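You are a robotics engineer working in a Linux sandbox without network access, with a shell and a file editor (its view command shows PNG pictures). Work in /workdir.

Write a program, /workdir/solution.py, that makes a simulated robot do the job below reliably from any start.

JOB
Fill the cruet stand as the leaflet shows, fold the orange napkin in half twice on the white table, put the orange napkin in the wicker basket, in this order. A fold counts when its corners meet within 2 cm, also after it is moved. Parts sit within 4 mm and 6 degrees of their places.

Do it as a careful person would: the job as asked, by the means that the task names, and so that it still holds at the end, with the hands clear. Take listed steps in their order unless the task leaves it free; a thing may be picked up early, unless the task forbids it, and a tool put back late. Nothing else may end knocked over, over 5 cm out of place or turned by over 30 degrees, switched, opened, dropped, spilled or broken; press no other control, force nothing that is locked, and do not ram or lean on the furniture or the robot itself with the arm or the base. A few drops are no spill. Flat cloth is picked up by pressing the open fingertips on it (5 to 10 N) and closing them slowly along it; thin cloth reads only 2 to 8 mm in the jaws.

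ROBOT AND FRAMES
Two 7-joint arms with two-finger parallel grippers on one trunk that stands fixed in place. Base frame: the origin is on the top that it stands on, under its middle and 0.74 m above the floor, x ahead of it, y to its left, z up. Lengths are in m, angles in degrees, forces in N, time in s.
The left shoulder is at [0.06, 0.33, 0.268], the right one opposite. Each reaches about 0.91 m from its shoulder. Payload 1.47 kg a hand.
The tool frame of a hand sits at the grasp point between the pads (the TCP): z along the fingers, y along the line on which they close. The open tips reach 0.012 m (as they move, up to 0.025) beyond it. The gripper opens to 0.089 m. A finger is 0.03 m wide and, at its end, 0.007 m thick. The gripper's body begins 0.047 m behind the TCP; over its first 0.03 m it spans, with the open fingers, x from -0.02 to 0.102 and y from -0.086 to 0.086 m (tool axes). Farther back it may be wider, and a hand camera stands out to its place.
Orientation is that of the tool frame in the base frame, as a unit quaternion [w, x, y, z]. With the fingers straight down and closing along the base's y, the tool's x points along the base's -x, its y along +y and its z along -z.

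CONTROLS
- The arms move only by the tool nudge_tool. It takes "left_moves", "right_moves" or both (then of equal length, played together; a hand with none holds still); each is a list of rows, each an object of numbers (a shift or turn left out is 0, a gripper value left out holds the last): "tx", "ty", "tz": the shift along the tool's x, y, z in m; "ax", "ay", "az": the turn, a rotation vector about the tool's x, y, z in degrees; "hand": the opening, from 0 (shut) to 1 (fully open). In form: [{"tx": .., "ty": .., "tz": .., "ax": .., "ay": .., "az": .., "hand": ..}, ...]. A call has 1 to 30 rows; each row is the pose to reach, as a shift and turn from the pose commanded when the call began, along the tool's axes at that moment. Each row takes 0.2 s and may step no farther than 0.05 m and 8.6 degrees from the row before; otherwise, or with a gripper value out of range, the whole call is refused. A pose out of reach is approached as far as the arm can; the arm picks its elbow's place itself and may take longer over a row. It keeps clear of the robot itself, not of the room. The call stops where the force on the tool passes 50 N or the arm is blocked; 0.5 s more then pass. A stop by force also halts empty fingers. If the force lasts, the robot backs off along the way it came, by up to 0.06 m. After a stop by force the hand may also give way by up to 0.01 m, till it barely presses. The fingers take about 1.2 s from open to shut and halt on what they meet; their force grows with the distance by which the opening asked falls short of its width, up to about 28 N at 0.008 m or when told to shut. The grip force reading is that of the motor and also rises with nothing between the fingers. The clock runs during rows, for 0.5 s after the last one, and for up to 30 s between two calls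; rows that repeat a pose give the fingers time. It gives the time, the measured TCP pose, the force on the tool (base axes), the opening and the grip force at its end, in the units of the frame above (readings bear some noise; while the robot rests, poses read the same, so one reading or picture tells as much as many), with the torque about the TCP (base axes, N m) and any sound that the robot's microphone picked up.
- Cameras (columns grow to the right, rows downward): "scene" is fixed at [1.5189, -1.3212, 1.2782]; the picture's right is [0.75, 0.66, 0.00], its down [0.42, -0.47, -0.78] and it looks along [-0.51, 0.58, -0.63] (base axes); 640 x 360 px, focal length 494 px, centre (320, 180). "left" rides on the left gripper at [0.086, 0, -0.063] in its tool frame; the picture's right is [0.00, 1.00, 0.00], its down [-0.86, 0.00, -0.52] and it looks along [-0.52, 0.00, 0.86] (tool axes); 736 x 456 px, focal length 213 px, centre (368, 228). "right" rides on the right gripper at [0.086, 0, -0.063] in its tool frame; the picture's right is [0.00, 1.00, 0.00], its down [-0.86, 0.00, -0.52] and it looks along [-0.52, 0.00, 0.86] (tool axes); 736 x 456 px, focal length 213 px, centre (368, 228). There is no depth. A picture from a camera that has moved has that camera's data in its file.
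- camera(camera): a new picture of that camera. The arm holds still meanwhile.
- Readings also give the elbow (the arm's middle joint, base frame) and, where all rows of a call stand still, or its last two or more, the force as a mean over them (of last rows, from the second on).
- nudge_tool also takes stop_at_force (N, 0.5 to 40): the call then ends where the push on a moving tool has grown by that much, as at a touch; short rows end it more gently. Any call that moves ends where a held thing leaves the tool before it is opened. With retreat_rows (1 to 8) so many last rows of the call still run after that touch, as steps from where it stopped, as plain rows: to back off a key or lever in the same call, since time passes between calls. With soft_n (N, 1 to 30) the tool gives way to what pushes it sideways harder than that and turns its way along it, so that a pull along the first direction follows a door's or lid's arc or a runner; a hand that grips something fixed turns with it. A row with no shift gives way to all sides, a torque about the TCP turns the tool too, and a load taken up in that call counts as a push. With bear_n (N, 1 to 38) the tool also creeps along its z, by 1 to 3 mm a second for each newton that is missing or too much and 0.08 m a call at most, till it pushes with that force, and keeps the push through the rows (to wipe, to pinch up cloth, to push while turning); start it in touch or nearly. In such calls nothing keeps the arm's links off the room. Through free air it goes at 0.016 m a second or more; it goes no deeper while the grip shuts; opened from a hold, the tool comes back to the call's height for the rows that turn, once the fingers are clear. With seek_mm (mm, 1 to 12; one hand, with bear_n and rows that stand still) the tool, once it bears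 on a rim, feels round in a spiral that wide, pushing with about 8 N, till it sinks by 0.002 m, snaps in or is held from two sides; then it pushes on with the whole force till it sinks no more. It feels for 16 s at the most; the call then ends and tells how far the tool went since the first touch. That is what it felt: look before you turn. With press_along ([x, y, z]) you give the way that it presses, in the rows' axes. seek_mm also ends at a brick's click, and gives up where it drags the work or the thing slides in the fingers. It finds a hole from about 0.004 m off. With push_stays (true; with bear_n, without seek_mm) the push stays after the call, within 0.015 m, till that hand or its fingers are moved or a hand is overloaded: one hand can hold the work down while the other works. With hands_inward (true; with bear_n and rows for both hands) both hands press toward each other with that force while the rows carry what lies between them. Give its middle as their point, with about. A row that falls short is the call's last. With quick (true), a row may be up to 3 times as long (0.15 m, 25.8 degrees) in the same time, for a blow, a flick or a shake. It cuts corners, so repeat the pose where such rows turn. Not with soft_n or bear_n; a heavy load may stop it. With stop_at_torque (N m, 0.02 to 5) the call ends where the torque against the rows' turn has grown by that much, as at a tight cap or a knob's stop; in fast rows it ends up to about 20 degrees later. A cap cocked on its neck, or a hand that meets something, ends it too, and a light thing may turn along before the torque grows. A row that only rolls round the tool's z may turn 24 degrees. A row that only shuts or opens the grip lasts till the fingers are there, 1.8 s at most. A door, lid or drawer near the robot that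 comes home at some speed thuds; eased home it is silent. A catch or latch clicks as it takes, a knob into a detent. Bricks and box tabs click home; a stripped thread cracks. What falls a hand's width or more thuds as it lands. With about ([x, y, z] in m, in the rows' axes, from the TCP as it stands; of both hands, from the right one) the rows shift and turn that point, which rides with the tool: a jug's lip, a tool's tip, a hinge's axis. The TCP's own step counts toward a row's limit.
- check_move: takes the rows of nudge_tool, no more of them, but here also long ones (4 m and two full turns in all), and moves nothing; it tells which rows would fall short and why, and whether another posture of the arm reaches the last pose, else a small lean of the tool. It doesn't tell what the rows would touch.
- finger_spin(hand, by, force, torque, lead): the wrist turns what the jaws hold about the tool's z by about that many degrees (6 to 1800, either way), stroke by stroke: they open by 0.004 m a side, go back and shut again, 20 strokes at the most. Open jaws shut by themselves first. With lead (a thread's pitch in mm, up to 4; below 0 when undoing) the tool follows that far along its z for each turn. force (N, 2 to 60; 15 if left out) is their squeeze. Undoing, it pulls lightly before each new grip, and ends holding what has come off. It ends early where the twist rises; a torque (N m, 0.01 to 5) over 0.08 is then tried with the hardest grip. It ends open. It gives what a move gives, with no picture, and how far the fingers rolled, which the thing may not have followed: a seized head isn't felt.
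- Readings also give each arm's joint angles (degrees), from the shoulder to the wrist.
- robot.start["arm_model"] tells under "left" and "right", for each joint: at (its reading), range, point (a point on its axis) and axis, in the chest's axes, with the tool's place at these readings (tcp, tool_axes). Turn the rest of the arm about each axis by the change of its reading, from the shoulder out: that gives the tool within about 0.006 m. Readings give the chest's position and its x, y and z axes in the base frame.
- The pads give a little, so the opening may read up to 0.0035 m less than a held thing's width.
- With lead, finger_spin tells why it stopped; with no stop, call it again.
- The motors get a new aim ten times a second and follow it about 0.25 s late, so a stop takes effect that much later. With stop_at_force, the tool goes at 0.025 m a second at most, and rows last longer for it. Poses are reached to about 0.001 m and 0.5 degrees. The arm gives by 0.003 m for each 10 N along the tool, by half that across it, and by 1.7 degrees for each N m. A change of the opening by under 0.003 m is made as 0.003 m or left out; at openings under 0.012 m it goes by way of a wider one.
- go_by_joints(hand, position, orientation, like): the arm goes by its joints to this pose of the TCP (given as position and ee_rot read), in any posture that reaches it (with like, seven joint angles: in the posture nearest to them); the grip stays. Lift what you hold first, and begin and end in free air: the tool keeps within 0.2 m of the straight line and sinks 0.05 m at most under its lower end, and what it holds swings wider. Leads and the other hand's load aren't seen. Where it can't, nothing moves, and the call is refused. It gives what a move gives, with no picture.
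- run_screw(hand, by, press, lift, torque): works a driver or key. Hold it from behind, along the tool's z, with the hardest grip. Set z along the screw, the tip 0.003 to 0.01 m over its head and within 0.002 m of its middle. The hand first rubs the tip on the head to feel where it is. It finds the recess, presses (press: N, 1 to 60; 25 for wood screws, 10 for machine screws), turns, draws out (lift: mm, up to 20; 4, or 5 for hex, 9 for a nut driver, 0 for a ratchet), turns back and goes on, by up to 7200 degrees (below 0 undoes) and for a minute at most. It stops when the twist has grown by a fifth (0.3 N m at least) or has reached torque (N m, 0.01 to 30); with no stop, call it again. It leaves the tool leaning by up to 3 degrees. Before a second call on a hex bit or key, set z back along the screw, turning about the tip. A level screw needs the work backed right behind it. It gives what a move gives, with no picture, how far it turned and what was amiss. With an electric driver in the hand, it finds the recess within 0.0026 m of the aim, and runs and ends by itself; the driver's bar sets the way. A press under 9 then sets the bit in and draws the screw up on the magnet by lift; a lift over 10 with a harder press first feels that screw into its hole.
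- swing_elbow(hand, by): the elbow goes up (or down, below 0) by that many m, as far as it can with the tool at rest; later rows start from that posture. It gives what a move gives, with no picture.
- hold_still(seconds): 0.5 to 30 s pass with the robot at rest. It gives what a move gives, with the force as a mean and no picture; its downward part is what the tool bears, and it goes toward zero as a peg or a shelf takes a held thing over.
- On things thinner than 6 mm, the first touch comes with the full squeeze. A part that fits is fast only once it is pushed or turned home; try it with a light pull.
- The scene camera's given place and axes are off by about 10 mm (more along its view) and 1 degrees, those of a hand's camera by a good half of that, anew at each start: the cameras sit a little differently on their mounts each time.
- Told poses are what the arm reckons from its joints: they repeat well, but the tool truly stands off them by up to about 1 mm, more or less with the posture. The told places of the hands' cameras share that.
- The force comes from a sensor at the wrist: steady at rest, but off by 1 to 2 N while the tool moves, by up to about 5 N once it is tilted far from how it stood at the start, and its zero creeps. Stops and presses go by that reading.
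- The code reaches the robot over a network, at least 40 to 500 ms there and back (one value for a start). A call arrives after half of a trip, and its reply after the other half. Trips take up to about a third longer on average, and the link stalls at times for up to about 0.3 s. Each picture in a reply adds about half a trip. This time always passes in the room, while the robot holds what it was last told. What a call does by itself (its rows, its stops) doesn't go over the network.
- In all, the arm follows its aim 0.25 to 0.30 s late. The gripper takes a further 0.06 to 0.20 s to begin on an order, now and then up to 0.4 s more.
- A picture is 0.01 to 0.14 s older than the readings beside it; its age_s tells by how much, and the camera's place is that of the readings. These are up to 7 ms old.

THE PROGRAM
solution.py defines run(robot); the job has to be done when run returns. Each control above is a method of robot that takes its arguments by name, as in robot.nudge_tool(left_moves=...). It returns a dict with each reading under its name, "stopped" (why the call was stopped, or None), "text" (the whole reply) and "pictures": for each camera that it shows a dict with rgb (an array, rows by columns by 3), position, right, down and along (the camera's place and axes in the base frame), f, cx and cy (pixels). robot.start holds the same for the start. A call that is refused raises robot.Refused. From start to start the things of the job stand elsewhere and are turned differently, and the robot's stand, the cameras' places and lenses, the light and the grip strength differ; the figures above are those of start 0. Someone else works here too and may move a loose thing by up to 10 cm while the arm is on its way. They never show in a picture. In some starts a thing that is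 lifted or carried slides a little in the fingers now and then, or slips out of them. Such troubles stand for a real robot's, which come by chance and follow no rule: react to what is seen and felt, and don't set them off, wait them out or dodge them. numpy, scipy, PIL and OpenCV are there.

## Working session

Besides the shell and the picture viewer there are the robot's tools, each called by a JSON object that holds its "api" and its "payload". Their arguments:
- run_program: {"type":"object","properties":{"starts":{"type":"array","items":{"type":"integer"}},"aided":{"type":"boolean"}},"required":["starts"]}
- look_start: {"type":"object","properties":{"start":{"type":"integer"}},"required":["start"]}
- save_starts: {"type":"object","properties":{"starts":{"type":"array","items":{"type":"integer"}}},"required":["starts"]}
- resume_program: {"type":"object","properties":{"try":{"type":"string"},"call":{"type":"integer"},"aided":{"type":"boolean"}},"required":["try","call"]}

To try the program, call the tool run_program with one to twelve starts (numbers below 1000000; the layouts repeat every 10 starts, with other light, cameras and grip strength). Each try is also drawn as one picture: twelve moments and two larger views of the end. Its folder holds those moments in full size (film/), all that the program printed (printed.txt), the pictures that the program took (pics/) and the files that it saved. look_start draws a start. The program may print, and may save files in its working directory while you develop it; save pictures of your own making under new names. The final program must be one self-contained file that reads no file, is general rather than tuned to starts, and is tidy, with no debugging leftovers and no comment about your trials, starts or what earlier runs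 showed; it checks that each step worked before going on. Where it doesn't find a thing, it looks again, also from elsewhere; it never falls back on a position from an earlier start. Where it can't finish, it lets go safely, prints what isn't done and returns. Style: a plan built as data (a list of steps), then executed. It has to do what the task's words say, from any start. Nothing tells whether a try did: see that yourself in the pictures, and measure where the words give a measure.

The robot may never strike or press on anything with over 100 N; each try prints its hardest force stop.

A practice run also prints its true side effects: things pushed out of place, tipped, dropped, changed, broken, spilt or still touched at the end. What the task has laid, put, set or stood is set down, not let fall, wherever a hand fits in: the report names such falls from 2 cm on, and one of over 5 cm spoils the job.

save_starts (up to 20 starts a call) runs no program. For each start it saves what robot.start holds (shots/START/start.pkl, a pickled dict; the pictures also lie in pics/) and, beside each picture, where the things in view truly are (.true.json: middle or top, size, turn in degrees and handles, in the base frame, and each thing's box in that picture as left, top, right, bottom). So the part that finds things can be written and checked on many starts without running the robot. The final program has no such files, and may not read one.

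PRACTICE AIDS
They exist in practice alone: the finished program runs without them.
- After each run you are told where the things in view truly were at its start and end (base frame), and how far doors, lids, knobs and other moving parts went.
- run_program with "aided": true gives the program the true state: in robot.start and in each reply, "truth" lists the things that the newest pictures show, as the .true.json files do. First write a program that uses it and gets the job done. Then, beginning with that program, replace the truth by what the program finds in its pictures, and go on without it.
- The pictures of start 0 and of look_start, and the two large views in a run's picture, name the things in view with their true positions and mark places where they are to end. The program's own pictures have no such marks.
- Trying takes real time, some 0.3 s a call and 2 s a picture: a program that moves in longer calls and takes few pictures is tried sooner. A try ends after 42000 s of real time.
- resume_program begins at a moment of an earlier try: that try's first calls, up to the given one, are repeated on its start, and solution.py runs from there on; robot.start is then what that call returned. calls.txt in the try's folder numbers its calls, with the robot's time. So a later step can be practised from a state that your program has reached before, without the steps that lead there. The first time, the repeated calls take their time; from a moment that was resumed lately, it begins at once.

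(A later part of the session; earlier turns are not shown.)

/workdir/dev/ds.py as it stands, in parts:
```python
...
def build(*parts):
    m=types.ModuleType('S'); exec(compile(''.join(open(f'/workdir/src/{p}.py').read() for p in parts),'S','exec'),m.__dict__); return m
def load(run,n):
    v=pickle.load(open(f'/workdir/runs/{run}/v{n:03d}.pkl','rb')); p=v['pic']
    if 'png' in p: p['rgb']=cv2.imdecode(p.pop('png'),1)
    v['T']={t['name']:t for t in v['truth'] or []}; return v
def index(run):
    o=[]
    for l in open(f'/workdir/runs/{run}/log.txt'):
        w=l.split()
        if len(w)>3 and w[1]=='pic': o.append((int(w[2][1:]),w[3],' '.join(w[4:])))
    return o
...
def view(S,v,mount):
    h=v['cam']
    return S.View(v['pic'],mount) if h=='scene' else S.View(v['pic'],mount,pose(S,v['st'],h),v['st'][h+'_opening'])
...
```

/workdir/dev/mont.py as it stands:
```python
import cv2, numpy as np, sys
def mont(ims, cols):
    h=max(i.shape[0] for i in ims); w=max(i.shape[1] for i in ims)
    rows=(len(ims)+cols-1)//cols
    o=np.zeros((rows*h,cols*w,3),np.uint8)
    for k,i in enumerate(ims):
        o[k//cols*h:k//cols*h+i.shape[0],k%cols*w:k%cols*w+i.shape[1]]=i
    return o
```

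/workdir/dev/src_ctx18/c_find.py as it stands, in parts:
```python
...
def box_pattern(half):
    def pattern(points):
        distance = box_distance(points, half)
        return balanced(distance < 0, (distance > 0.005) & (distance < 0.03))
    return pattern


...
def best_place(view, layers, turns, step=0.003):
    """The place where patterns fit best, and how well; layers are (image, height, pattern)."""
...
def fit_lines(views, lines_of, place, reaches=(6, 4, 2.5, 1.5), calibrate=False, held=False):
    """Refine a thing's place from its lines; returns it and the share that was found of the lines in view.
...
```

View /tmp/a.png

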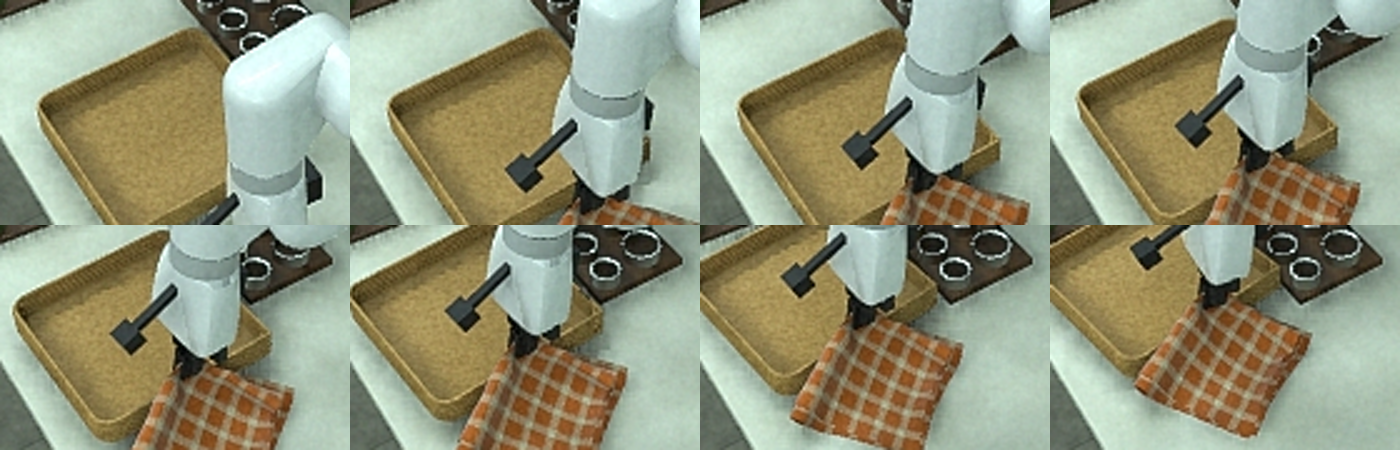

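```bash
cd /workdir/dev; cat > t62.py <<'E'
from ds import *
import os
S=build('a_base','b_view','c_find')
for d in sorted(glob.glob('/workdir/runs/089_start*'))+sorted(glob.glob('/workdir/runs/087_start*')):
    run=os.path.basename(d); sc=[n for n,c,t in index(run) if c=='scene' and '_draw_in' in t]; o=[]
    if not sc or (len(sys.argv)>1 and run[-2:] not in sys.argv[1:]): continue
    for n in sc[:6]:
        v=load(run,n); V=view(S,v,np.zeros(6)); b=np.array(v['T']['wicker basket']['centre'][:2])
        tan=(V.light>.15)&(V.warmth>.12)
        p,s=S.best_place(V,[(tan,S.BASKET_RIM/2,S.box_pattern(S.BASKET_HALF))],range(-45,45,5)); p,sh=S.fit_lines([V],S.basket_lines,p)
        o.append('%.2f/%.2f(%d,%d)'%(s,sh,*(1000*(p[:2]-b))))
    print(run[-2:],*o,flush=True)
E
python t62.py
```

```text
60 0.90/0.96(0,9) 0.89/0.95(0,10) 0.86/0.90(0,11) 0.80/0.85(0,12) 0.84/0.74(0,11) 0.76/0.65(0,12)
61 0.87/0.96(-16,-27) 0.85/0.97(-16,-27) 0.83/0.84(-16,-26) 0.75/0.89(-16,-25) 0.78/0.79(-16,-25) 0.71/0.78(-15,-25)
62 0.65/0.97(10,1) 0.65/0.97(10,0) 0.64/0.93(10,0) 0.63/0.93(10,1) 0.62/0.86(10,1) 0.66/0.81(10,2)
63 0.69/1.00(-27,1) 0.69/1.00(-27,0) 0.69/0.97(-27,0) 0.68/0.91(-26,1) 0.69/0.93(-27,1) 0.71/0.85(-26,0)
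64 0.80/0.99(-2,-11) 0.78/0.96(-2,-11) 0.75/0.89(-2,-8) 0.75/0.88(-1,-8) 0.76/0.93(-1,-9) 0.75/0.80(-1,-8)
68 0.85/1.00(-4,-2) 0.84/1.00(-4,-2) 0.82/1.00(-4,-3) 0.77/0.86(-4,-2) 0.78/0.88(-4,-2) 0.74/0.80(-4,-2)
70 0.86/0.50(24,-22) 0.81/0.59(24,-22) 0.76/0.57(24,-22) 0.76/0.61(24,-22) 0.78/0.60(24,-22) 0.81/0.61(24,-22)
71 0.74/0.59(13,26) 0.66/0.54(13,27) 0.53/0.64(13,27) 0.54/0.21(44,162) 0.54/0.20(37,171) 0.54/0.21(35,169)
72 0.80/1.00(7,3) 0.78/1.00(7,3) 0.74/0.91(7,2) 0.75/0.93(6,3) 0.75/0.85(6,3) 0.74/0.85(7,3)
73 0.86/0.89(5,-31) 0.85/0.82(5,-31) 0.80/0.89(5,-30) 0.78/0.84(5,-30) 0.82/0.78(4,-30) 0.77/0.86(5,-30)
74 0.67/1.00(-4,20) 0.67/1.00(-3,19) 0.67/0.91(-4,19) 0.67/0.88(-3,19) 0.69/0.85(-3,19) 0.70/0.89(-4,19)
78 0.76/1.00(-4,0) 0.75/1.00(-4,0) 0.72/0.97(-4,0) 0.73/0.91(-4,0) 0.77/0.93(-4,0) 0.74/0.84(-4,0)
51 0.72/0.99(3,23) 0.71/1.00(3,22) 0.70/0.90(3,22) 0.70/0.82(3,22) 0.73/0.90(3,23) 0.77/0.82(3,22)
52 0.74/0.95(-2,30) 0.72/0.95(-2,30) 0.68/0.90(0,32) 0.68/0.80(-2,31) 0.76/0.80(-1,31) 0.70/0.82(-1,32)
53 0.85/1.00(-7,1) 0.84/1.00(-7,1) 0.79/0.90(-7,2) 0.77/0.85(-7,2) 0.83/0.84(-7,2) 0.76/0.82(-7,2)
54 0.76/1.00(-6,18) 0.75/1.00(-6,18) 0.75/0.91(-6,17) 0.75/0.90(-7,17) 0.77/0.93(-7,18) 0.79/0.89(-7,18)
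56 0.70/0.99(1,13) 0.67/0.99(1,13) 0.66/0.93(1,12) 0.67/0.91(1,11) 0.68/0.81(1,12) 0.74/0.80(1,12)
57 0.88/0.95(-24,-9) 0.86/0.91(-25,-8) 0.81/0.79(-24,-7) 0.78/0.81(-24,-6) 0.79/0.80(-24,-6) 0.72/0.76(-24,-6)
59 0.70/1.00(-11,0) 0.69/1.00(-11,0) 0.67/0.90(-11,0) 0.67/0.85(-11,0) 0.71/0.86(-11,0) 0.69/0.86(-11,0)
```

```bash
cd /workdir; wc -l src/*.py; cat src/i_napkin.py
```

```text
  299 src/a_base.py
  123 src/b_view.py
  171 src/c_find.py
  146 src/d_cruetfind.py
   78 src/e_clothfind.py
  118 src/f_eyes.py
  388 src/g_cruets.py
  167 src/h_fingers.py
  251 src/i_napkin.py
   44 src/j_plan.py
 1785 total


# ------------------------------------------------------------------ the napkin

INSET = 0.065                # how far from its corners the napkin is taken for the first fold
BEYOND = (0.001, 0.008)      # how far past the far hem the left and the right hand aim
STAGGER = 0.01               # how far to the right they aim, so that the layers end flush on that side
END_INSETS = (0.09, 0.09, 0.11, 0.09, 0.11)   # where the napkin's end is tried, in turn, for the second fold

# The way of the napkin's corner into the basket, in the basket's frame: x, y, height, the hand's side and its lean.
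# The lean holds the stiff second crease clear of the rim, which would roll it and shift the layers.
WAY_IN = ((0.0, 0.165, 0.056, 2, 20), (0.002, 0.13, 0.058, 4, 25), (0.004, 0.097, 0.058, 6, 25),
          (0.005, 0.064, 0.056, 7, 25), (0.003, 0.025, 0.056, 7, 25), (-0.008, -0.02, 0.056, 3, 25),
          (-0.028, -0.055, 0.05, -5, 25), (-0.042, -0.066, 0.018, -20, 0))


def rectangle(half, place):
    """Points round the edge of a rectangle."""
    along, edge = np.linspace(-1, 1, 13), np.ones(13)
    points = np.vstack([np.c_[along, edge], np.c_[along, -edge], np.c_[edge, along], np.c_[-edge, along]])
    return points * half @ spin(place[2])[:2, :2].T + place[:2]


def room_for(half, place, obstacles):
    """How far a rectangle at place keeps from the points obstacles."""
    return box_distance((obstacles - place[:2]) @ spin(place[2])[:2, :2], half).min()


def arms_gap(left_grip, right_grip):
    """How far the right wrist keeps from the left forearm, with both hands upright over the table."""
    elbow, wrist = elbow_and_wrist("left", np.r_[left_grip, 0.33])
    return np.linalg.norm(np.cross(np.r_[right_grip, 0.33] - SHOULDER["left"] - wrist, unit(elbow - wrist)))


class Napkin:
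    """Folds the napkin and puts it away; the left hand does all but the first fold alone."""

    hand = "left"

    def __init__(self, arms, eyes):
        self.arms, self.eyes, self.fingers = arms, eyes, Fingers(arms)
        self.middle, self.facing, self.cloth = None, 0.0, None

    def see(self, height=0.22):
        """Look down on the napkin, going higher and toward what is hidden of it; returns it as a Cloth."""
        eyes, aside = self.eyes, 0.0
        for attempt in range(6):
            if self.middle is None:
                self.middle, aside = eyes.search(self.hand, spot_napkin, "napkin"), 0.0
            view = eyes.look_down(self.hand, self.middle + aside, min(0.33, height + 0.03 * attempt))
            rim, true_edge = napkin_rim(view, self.middle, eyes.basket)
            if rim is None:
                self.middle = None
                continue
            cloth = Cloth(rim, self.facing)
            self.middle, self.facing = cloth.middle, cloth.turn
            eyes.table_edge = eyes.table_edge or find_table_edge(view)
            if true_edge.all():
                return cloth
            aside = aside + 0.03 * unit(rim[~true_edge].mean(0) - cloth.middle)
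        raise Trouble("the napkin does not show as a whole")

    def see_basket(self, filled=False):
        eyes = self.eyes
        for _ in range(3):
            if eyes.basket is not None:
                spot = eyes.basket[:2] + [-0.05, 0.08]
                eyes.basket = find_basket(eyes.look_down(self.hand, spot, 0.24), filled)
                if eyes.basket is not None:
                    return eyes.basket
            eyes.basket = eyes.search(self.hand, lambda view: find_basket(view, filled), "basket")
        raise Trouble("the basket does not show clearly")

    def obstacles(self):
        eyes = self.eyes
        return np.vstack([rectangle(BASKET_HALF, eyes.basket), rectangle(BOARD_HALF, eyes.stand),
                          SHOULDER["left"][:2] + 0.07 * np.array([heading(a) for a in range(0, 360, 15)]),
                          np.c_[np.linspace(0, 0.9, 60), np.full(60, eyes.table_edge + 0.005)]])

    def bring(self, cloth, goal, height=0.22):
        """Slide the napkin to goal (its middle's x, y and its turn); returns it as it then lies."""
        obstacles = self.obstacles()
        for _ in range(4):
            start = np.r_[cloth.middle, cloth.turn]
            if np.linalg.norm((goal - start) * [1, 1, 0.003]) < 0.012:
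                return cloth
            via = detour(start, goal, lambda place: room_for(cloth.size / 2, place, obstacles), 0.03)
            offset = [0, 0, -10 - (start[2] + goal[2]) / 2]
            self.fingers.slide(self.hand, [start + offset, via + offset, goal + offset])
            self.middle, self.facing = goal[:2], goal[2]
            cloth = self.see(height)
        raise Trouble("the napkin does not slide to where it is needed")

    def take(self, pinch, cloth, hems, inward, side):
        """Pinch up the hems, if the napkin still lies as cloth; returns whether they are held."""
        fingers = self.fingers
        fingers.poise(pinch, hems, inward, side)
        hems = {hand: self._hem_close_up(hand, cloth, hem, inward) for hand, hem in hems.items()}
        if any(hem is None for hem in hems.values()):
            return False
        at = fingers.poise(pinch, hems, inward, side)
        if fingers.pinch(pinch, at, inward):
            return True
        fingers.smooth_out(hems, inward, side)
        return False

    def _hem_close_up(self, hand, cloth, hem, inward):
        """Where the hem is, as seen from just above it; None if the napkin has been moved."""
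        rim, true_edge = napkin_rim(self.eyes.look(hand), cloth.middle, self.eyes.basket)
        near = [] if rim is None else rim[true_edge & (np.linalg.norm(rim - hem, axis=1) < 0.1)]
        if len(near) < 30 or np.percentile(KDTree(cloth.rim).query(near)[0], 70) > 0.012:
            return None
        depth, aside = ((near - hem) @ spin(bearing(inward))[:2, :2]).T
        depth = depth[np.abs(aside) < 0.02]
        return hem + inward * np.percentile(depth, 10) if len(depth) > 10 else None

    def _bench(self):
        """The place for the first fold: clear of things, and within easy reach of both hands."""
        eyes, left, right = self.eyes, SHOULDER["left"][:2], SHOULDER["right"][:2]
        half = np.full(2, NAPKIN_HALF)
        basket, stand = rectangle(BASKET_HALF, eyes.basket), rectangle(BOARD_HALF, eyes.stand)

        def cost(place):
            h = NAPKIN_HALF
            left_grip, right_grip, right_end, *outermost = place[:2] + np.array([
                (0.019 - h, h - INSET), (0.019 - h, INSET - h), (h + 0.02, INSET - h),
                (0.019 - h, h - INSET + 0.11), (h, h - INSET + 0.11), (-h, h + 0.01)]) @ spin(place[2])[:2, :2].T
            room = room_for(half, place, basket)
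            beyond = np.linalg.norm(np.vstack([basket, stand]) - right_end, axis=1).min()
            stretch = np.linalg.norm(right_end - right)
            spare = [room - 0.024, room_for(half, place, stand) - 0.03, room_for(half, place, left[None]) - 0.11,
                     eyes.table_edge - 0.025 - max(y for _, y in outermost), np.linalg.norm(right_grip - left) - 0.16,
                     beyond - 0.033, arms_gap(left_grip, right_grip) - 0.128, 0.805 - stretch]
            return (np.square(np.minimum(spare, 0) / 0.008).sum() + 2 * max(0, 0.035 - room)
                    + 6 * max(0, 0.044 - beyond)
                    + 10 * max(0, 0.255 - np.linalg.norm(left_grip - left))
                    + 2 * max(0, right_grip[1] - left[1])
                    + max(stretch, 0.62) + 5 * max(0, stretch - 0.76)
                    + 1.5 * max(np.linalg.norm(right_grip - right), 0.69) + 0.0003 * abs(place[2]))

        bounds = (0.35, 0.5), (eyes.table_edge - 0.4, eyes.table_edge - 0.2), (-35, 0)
        return differential_evolution(cost, bounds, strategy="rand1bin", tol=5e-4, seed=0, polish=False).x

    def fold_once(self):
        """Lay the near hem over onto the far one, with both hands."""
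        arms, eyes = self.arms, self.eyes
        eyes.park("right")
        self.see_basket()
        for _ in range(4):
            cloth = self.see(0.28)
            if eyes.table_edge is None:
                eyes.table_edge = eyes.search(self.hand, find_table_edge, "table's edge")
            cloth = self.bring(cloth, self._bench(), 0.26)
            near_right, near_left, far_right, far_left = (cloth.corner(a, b) for a in (-1, 1) for b in (-1, 1))
            side = bearing(near_left - near_right + far_left - far_right)
            forward, across = heading(side - 90), heading(side)
            hems = {"left": near_left - INSET * across, "right": near_right + INSET * across}
            far = {"left": far_left + (far_right - far_left) * INSET / (2 * NAPKIN_HALF) + BEYOND[0] * forward,
                   "right": far_right + (far_left - far_right) * INSET / (2 * NAPKIN_HALF) + BEYOND[1] * forward}
            if arms.pose("right").p[1] < -0.25:
                arms.glide({"right": reaching("right", [0.5, -0.2, 0.31], 90)})
            if self.take(SINGLE_HEM, cloth, hems, forward, side):
                break
            self._clear_right_hand()
        else:
            raise Trouble("the napkin's hem could not be picked up")
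        grips = {hand: tip_of(arms.pose(hand))[:2] for hand in HANDS}
        ends = {hand: grips[hand] + forward * ((far[hand] - grips[hand]) @ forward) - STAGGER * across
                for hand in HANDS}
        self.fingers.lay_over(FIRST_LAY, ends, forward, side)
        self._clear_right_hand()
        self.middle = self.middle + forward * NAPKIN_HALF / 2
        self._check_size(self.see(), (NAPKIN_HALF, 2 * NAPKIN_HALF))

    def _clear_right_hand(self):
        self.arms.rise("right", 0.24)
        self.eyes.park("right")

    def _check_size(self, cloth, size):
        self.cloth = cloth
        if np.abs(cloth.size - size - 0.008).max() > 0.025:
            raise Trouble("the folded napkin measures %.0f by %.0f cm" % tuple(100 * cloth.size))

    def fold_again(self):
        """Lay the right end over onto the left one."""
        cloth, hand = self.cloth, self.hand
        place = np.array([0.44, max(self.eyes.table_edge - 0.325, self.eyes.stand[1] + 0.345), 0.0])
        for inset in END_INSETS:
            cloth = self.bring(cloth, place)
            start, end = cloth.corner(1, -1), cloth.corner(1, 1)
            forward = unit(end - start)
            side = bearing(forward) - 90
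            hem = start + inset * unit(cloth.corner(-1, -1) - start)
            if self.take(DOUBLE_HEM, cloth, {hand: hem}, forward, side):
                break
            cloth = self.see()
        else:
            raise Trouble("the napkin's end could not be picked up")
        end = end + heading(side) * ((hem - start) @ heading(side))
        self.fingers.lay_over(SECOND_LAY, {hand: end}, forward, side)
        self.middle = self.middle + forward * NAPKIN_HALF / 2
        self._check_size(self.see(0.17), (NAPKIN_HALF, NAPKIN_HALF))

    def put_in_basket(self):
        """Take the napkin by the corner where its creases meet, and draw it in over the rim."""
        for _ in range(5):
            if not self._take_corner():
                continue
            self._draw_in()
            basket = self.see_basket(filled=True)
            rim, _ = napkin_rim(self.eyes.look_down(self.hand, basket[:2], 0.2), basket[:2])
            if rim is not None:
                outside = box_distance((rim - basket[:2]) @ spin(basket[2])[:2, :2], BASKET_HALF)
                if outside.max() < 0.005:
                    return
                if outside.min() < -0.03:
                    raise Trouble("the napkin hangs over the basket's rim")
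            self.middle = None
        raise Trouble("the napkin does not lie in the basket")

    def _take_corner(self):
        basket = self.see_basket()
        cloth = self.see(0.17)
        self._check_size(cloth, (NAPKIN_HALF, NAPKIN_HALF))
        cloth = self.bring(cloth, np.r_[basket[:2] + 0.292 * heading(basket[2] + 90), basket[2] + 40], 0.17)
        forward = heading(cloth.turn - 135)
        corner = cloth.corner(-1, -1)
        corner = corner + forward * ((cloth.rim - corner) @ forward).max()
        return (np.linalg.norm((self.see_basket() - basket)[:2]) < 0.008
                and self.take(CLOSED_CORNER, cloth, {self.hand: corner}, -forward, cloth.turn - 45))

    def _draw_in(self):
        """Lead the corner along WAY_IN and let go; if the basket starts to slide, go on higher."""
        arms, eyes, hand = self.arms, self.eyes, self.hand

        def at(x, y, height, side, lean):
            turn = eyes.basket[2]
            return reaching(hand, placed(np.array([x, y, height]), eyes.basket), turn + side, -lean * heading(turn))

        before, more = find_basket(eyes.look("scene"), filled=True), 0.0
        arms.move(hand, reaching(hand, np.r_[tip_of(arms.pose(hand))[:2], 0.05], self.facing - 45), step=0.008)
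        for x, y, height, side, lean in WAY_IN[:-1]:
            arms.move(hand, at(x, y, height + more, side, lean), step=0.012)
            now = find_basket(eyes.look("scene"), filled=True)
            if before is not None and now is not None and np.linalg.norm((now - before)[:2]) > 0.012:
                eyes.basket, before, more = eyes.basket + now - before, now, 0.035
                arms.move(hand, shifted(arms.pose(hand), UP * more), step=0.012)
            else:
                more = max(0.0, more - 0.015)
        arms.move(hand, at(*WAY_IN[-1]), step=0.01)
        self.fingers.spread([hand], heading(eyes.basket[2] + WAY_IN[-1][3] - 90), 0.03)
```

```bash
cd /workdir; cat src/j_plan.py src/e_clothfind.py
```

```text
# ------------------------------------------------------------------ the plan

Step = namedtuple("Step", "what action arguments", defaults=[()])


def make_plan(arms):
    eyes = Eyes(arms)
    cruets, napkin = Cruets(arms, eyes), Napkin(arms, eyes)
    return [Step("find the cruet stand", eyes.calibrate),
            Step("find the cruets", cruets.survey),
            *[Step(f"put the {cruet.name} in its ring", cruets.put_in_stand, (cruet,)) for cruet in LEAFLET],
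            Step("fold the napkin in half", napkin.fold_once),
            Step("fold the napkin in half again", napkin.fold_again),
            Step("put the napkin in the basket", napkin.put_in_basket)]


def let_go(arms):
    """Set down whatever the hands still hold, and lift them clear."""
    for hand in HANDS:
        try:
            if arms.state[hand + "_finger_force"] > 3:
                now = arms.pose(hand)
                arms.move(hand, shifted(now, -UP * max(0.0, tip_of(now)[2] - 0.01)), step=0.01, stop_at_force=3)
                arms.grip([hand], arms.opening(hand) + 0.02)
            arms.rise(hand, TRAVEL_HEIGHT)
        except Trouble as trouble:
            print(f"The {hand} hand could not be taken clear: {trouble}")


def run(robot):
    arms = Arms(robot)
    plan = make_plan(arms)
    for number, step in enumerate(plan):
        try:
            step.action(*step.arguments)
        except Trouble as trouble:
            print(f"Could not {step.what}: {trouble}")
            print("Not done: " + "; ".join(later.what for later in plan[number:]))
            break
    else:
        print("The stand is filled, and the napkin lies folded in the basket.")
    let_go(arms)


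# ------------------------------------------------------------------ finding the napkin

def orange(view):
    return (view.light > 0.3) & (view.redness > 0.11) & (view.redness > 1.25 * view.yellowness)


def spot_napkin(view):
    """Roughly where the napkin's middle is, or None."""
    step = 0.004
    grid = plane_grid(WORK_AREA, step)
    mask = ((view.at(orange(view), grid) > 0.4) & view.sees(grid)).astype(np.uint8)
    mask = cv2.morphologyEx(mask, cv2.MORPH_CLOSE, np.ones((7, 7), np.uint8))
    mask = cv2.morphologyEx(mask, cv2.MORPH_OPEN, np.ones((19, 19), np.uint8))
    count, labels, stats, _ = cv2.connectedComponentsWithStats(mask)
    if count < 2:
        return None
    return grid[labels == 1 + stats[1:, cv2.CC_STAT_AREA].argmax()][:, :2].mean(0)


def napkin_rim(view, near, basket=None):
    """The outline of the napkin that covers near, and which of its points are true edges, not the end of the view.

    The napkin lies on the table beside the basket or, if none is given, in it.
    """
    step = 0.001
    grid = plane_grid(around(near, 0.34), step, 0.008 if basket is None else 0.002)
    seen = view.sees(grid)
    if basket is None:
        cloth, gap = orange(view), 19
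    else:
        cloth, gap = view.warmth > np.clip(0.5 * ndimage.maximum_filter(view.warmth, 3), 0.055, 0.16), 7
        box = placed(np.array(list(itertools.product(*np.outer(BASKET_HALF, [-1, 1]), (0, BASKET_RIM)))), basket)
        cloth &= orange(view) | ~view.covered_by(box)
    mask = ((view.at(cloth & (view.light > 0.25), grid) > 0.5) & seen).astype(np.uint8)
    mask = cv2.morphologyEx(mask, cv2.MORPH_CLOSE, np.ones((gap, gap), np.uint8))
    mask = ndimage.binary_fill_holes(mask).astype(np.uint8)
    count, labels = cv2.connectedComponents(cv2.morphologyEx(mask, cv2.MORPH_OPEN, np.ones((3, 3), np.uint8)))
    votes = np.bincount(labels[view.at(orange(view), grid) > 0.5], minlength=count + 1)[1:]
    if votes.max() * step ** 2 < 0.004:
        return None, None
    contours = cv2.findContours((labels == 1 + votes.argmax()).astype(np.uint8), cv2.RETR_EXTERNAL,
                                cv2.CHAIN_APPROX_NONE)[0]
    columns, rows = max(contours, key=len)[:, 0].T
    return grid[rows, columns, :2], ndimage.binary_erosion(seen, iterations=5)[rows, columns]


class Cloth:
    """The napkin's outline, with its sides named as seen along the bearing nearest to facing."""

    def __init__(self, rim, facing):
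        self.rim = rim
        turn = cv2.minAreaRect((rim * 1000).astype(np.float32))[2]
        self.turn = facing + (turn - facing + 45) % 90 - 45
        self.axes = spin(self.turn)[:2, :2]
        local = rim @ self.axes
        self.middle = self.axes @ (local.max(0) + local.min(0)) / 2
        self.size = np.ptp(local, axis=0)

    def corner(self, ahead, left):
        """The corner that lies ahead (1) or behind (-1), and left (1) or right (-1)."""
        outward = self.axes * [ahead, left]
        local = self.rim @ outward
        tip = local[local.sum(1).argmax()]
        near = local[np.abs(local - tip).max(1) < 0.012]
        return outward @ (near.max(0) + 0.0003)


def find_table_edge(view):
    """The y at which the white table ends on the left, or None."""
    grid = plane_grid((0.3, 0.8, 0.1, 0.95), 0.003)
    on_table = view.at((view.light > 0.5) & (view.redness > -0.04) | (view.warmth > 0.1) & (view.light > 0.25), grid)
    seen = view.sees(grid)
    share = (on_table * seen).sum(1) / np.maximum(seen.sum(1), 1)
    shows = seen.sum(1) > 20
    beyond = np.flatnonzero(shows & (share < 0.3) & (np.cumsum(shows & (share > 0.7)) > 20))
    return grid[beyond[0], 0, 1] if len(beyond) else None
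```

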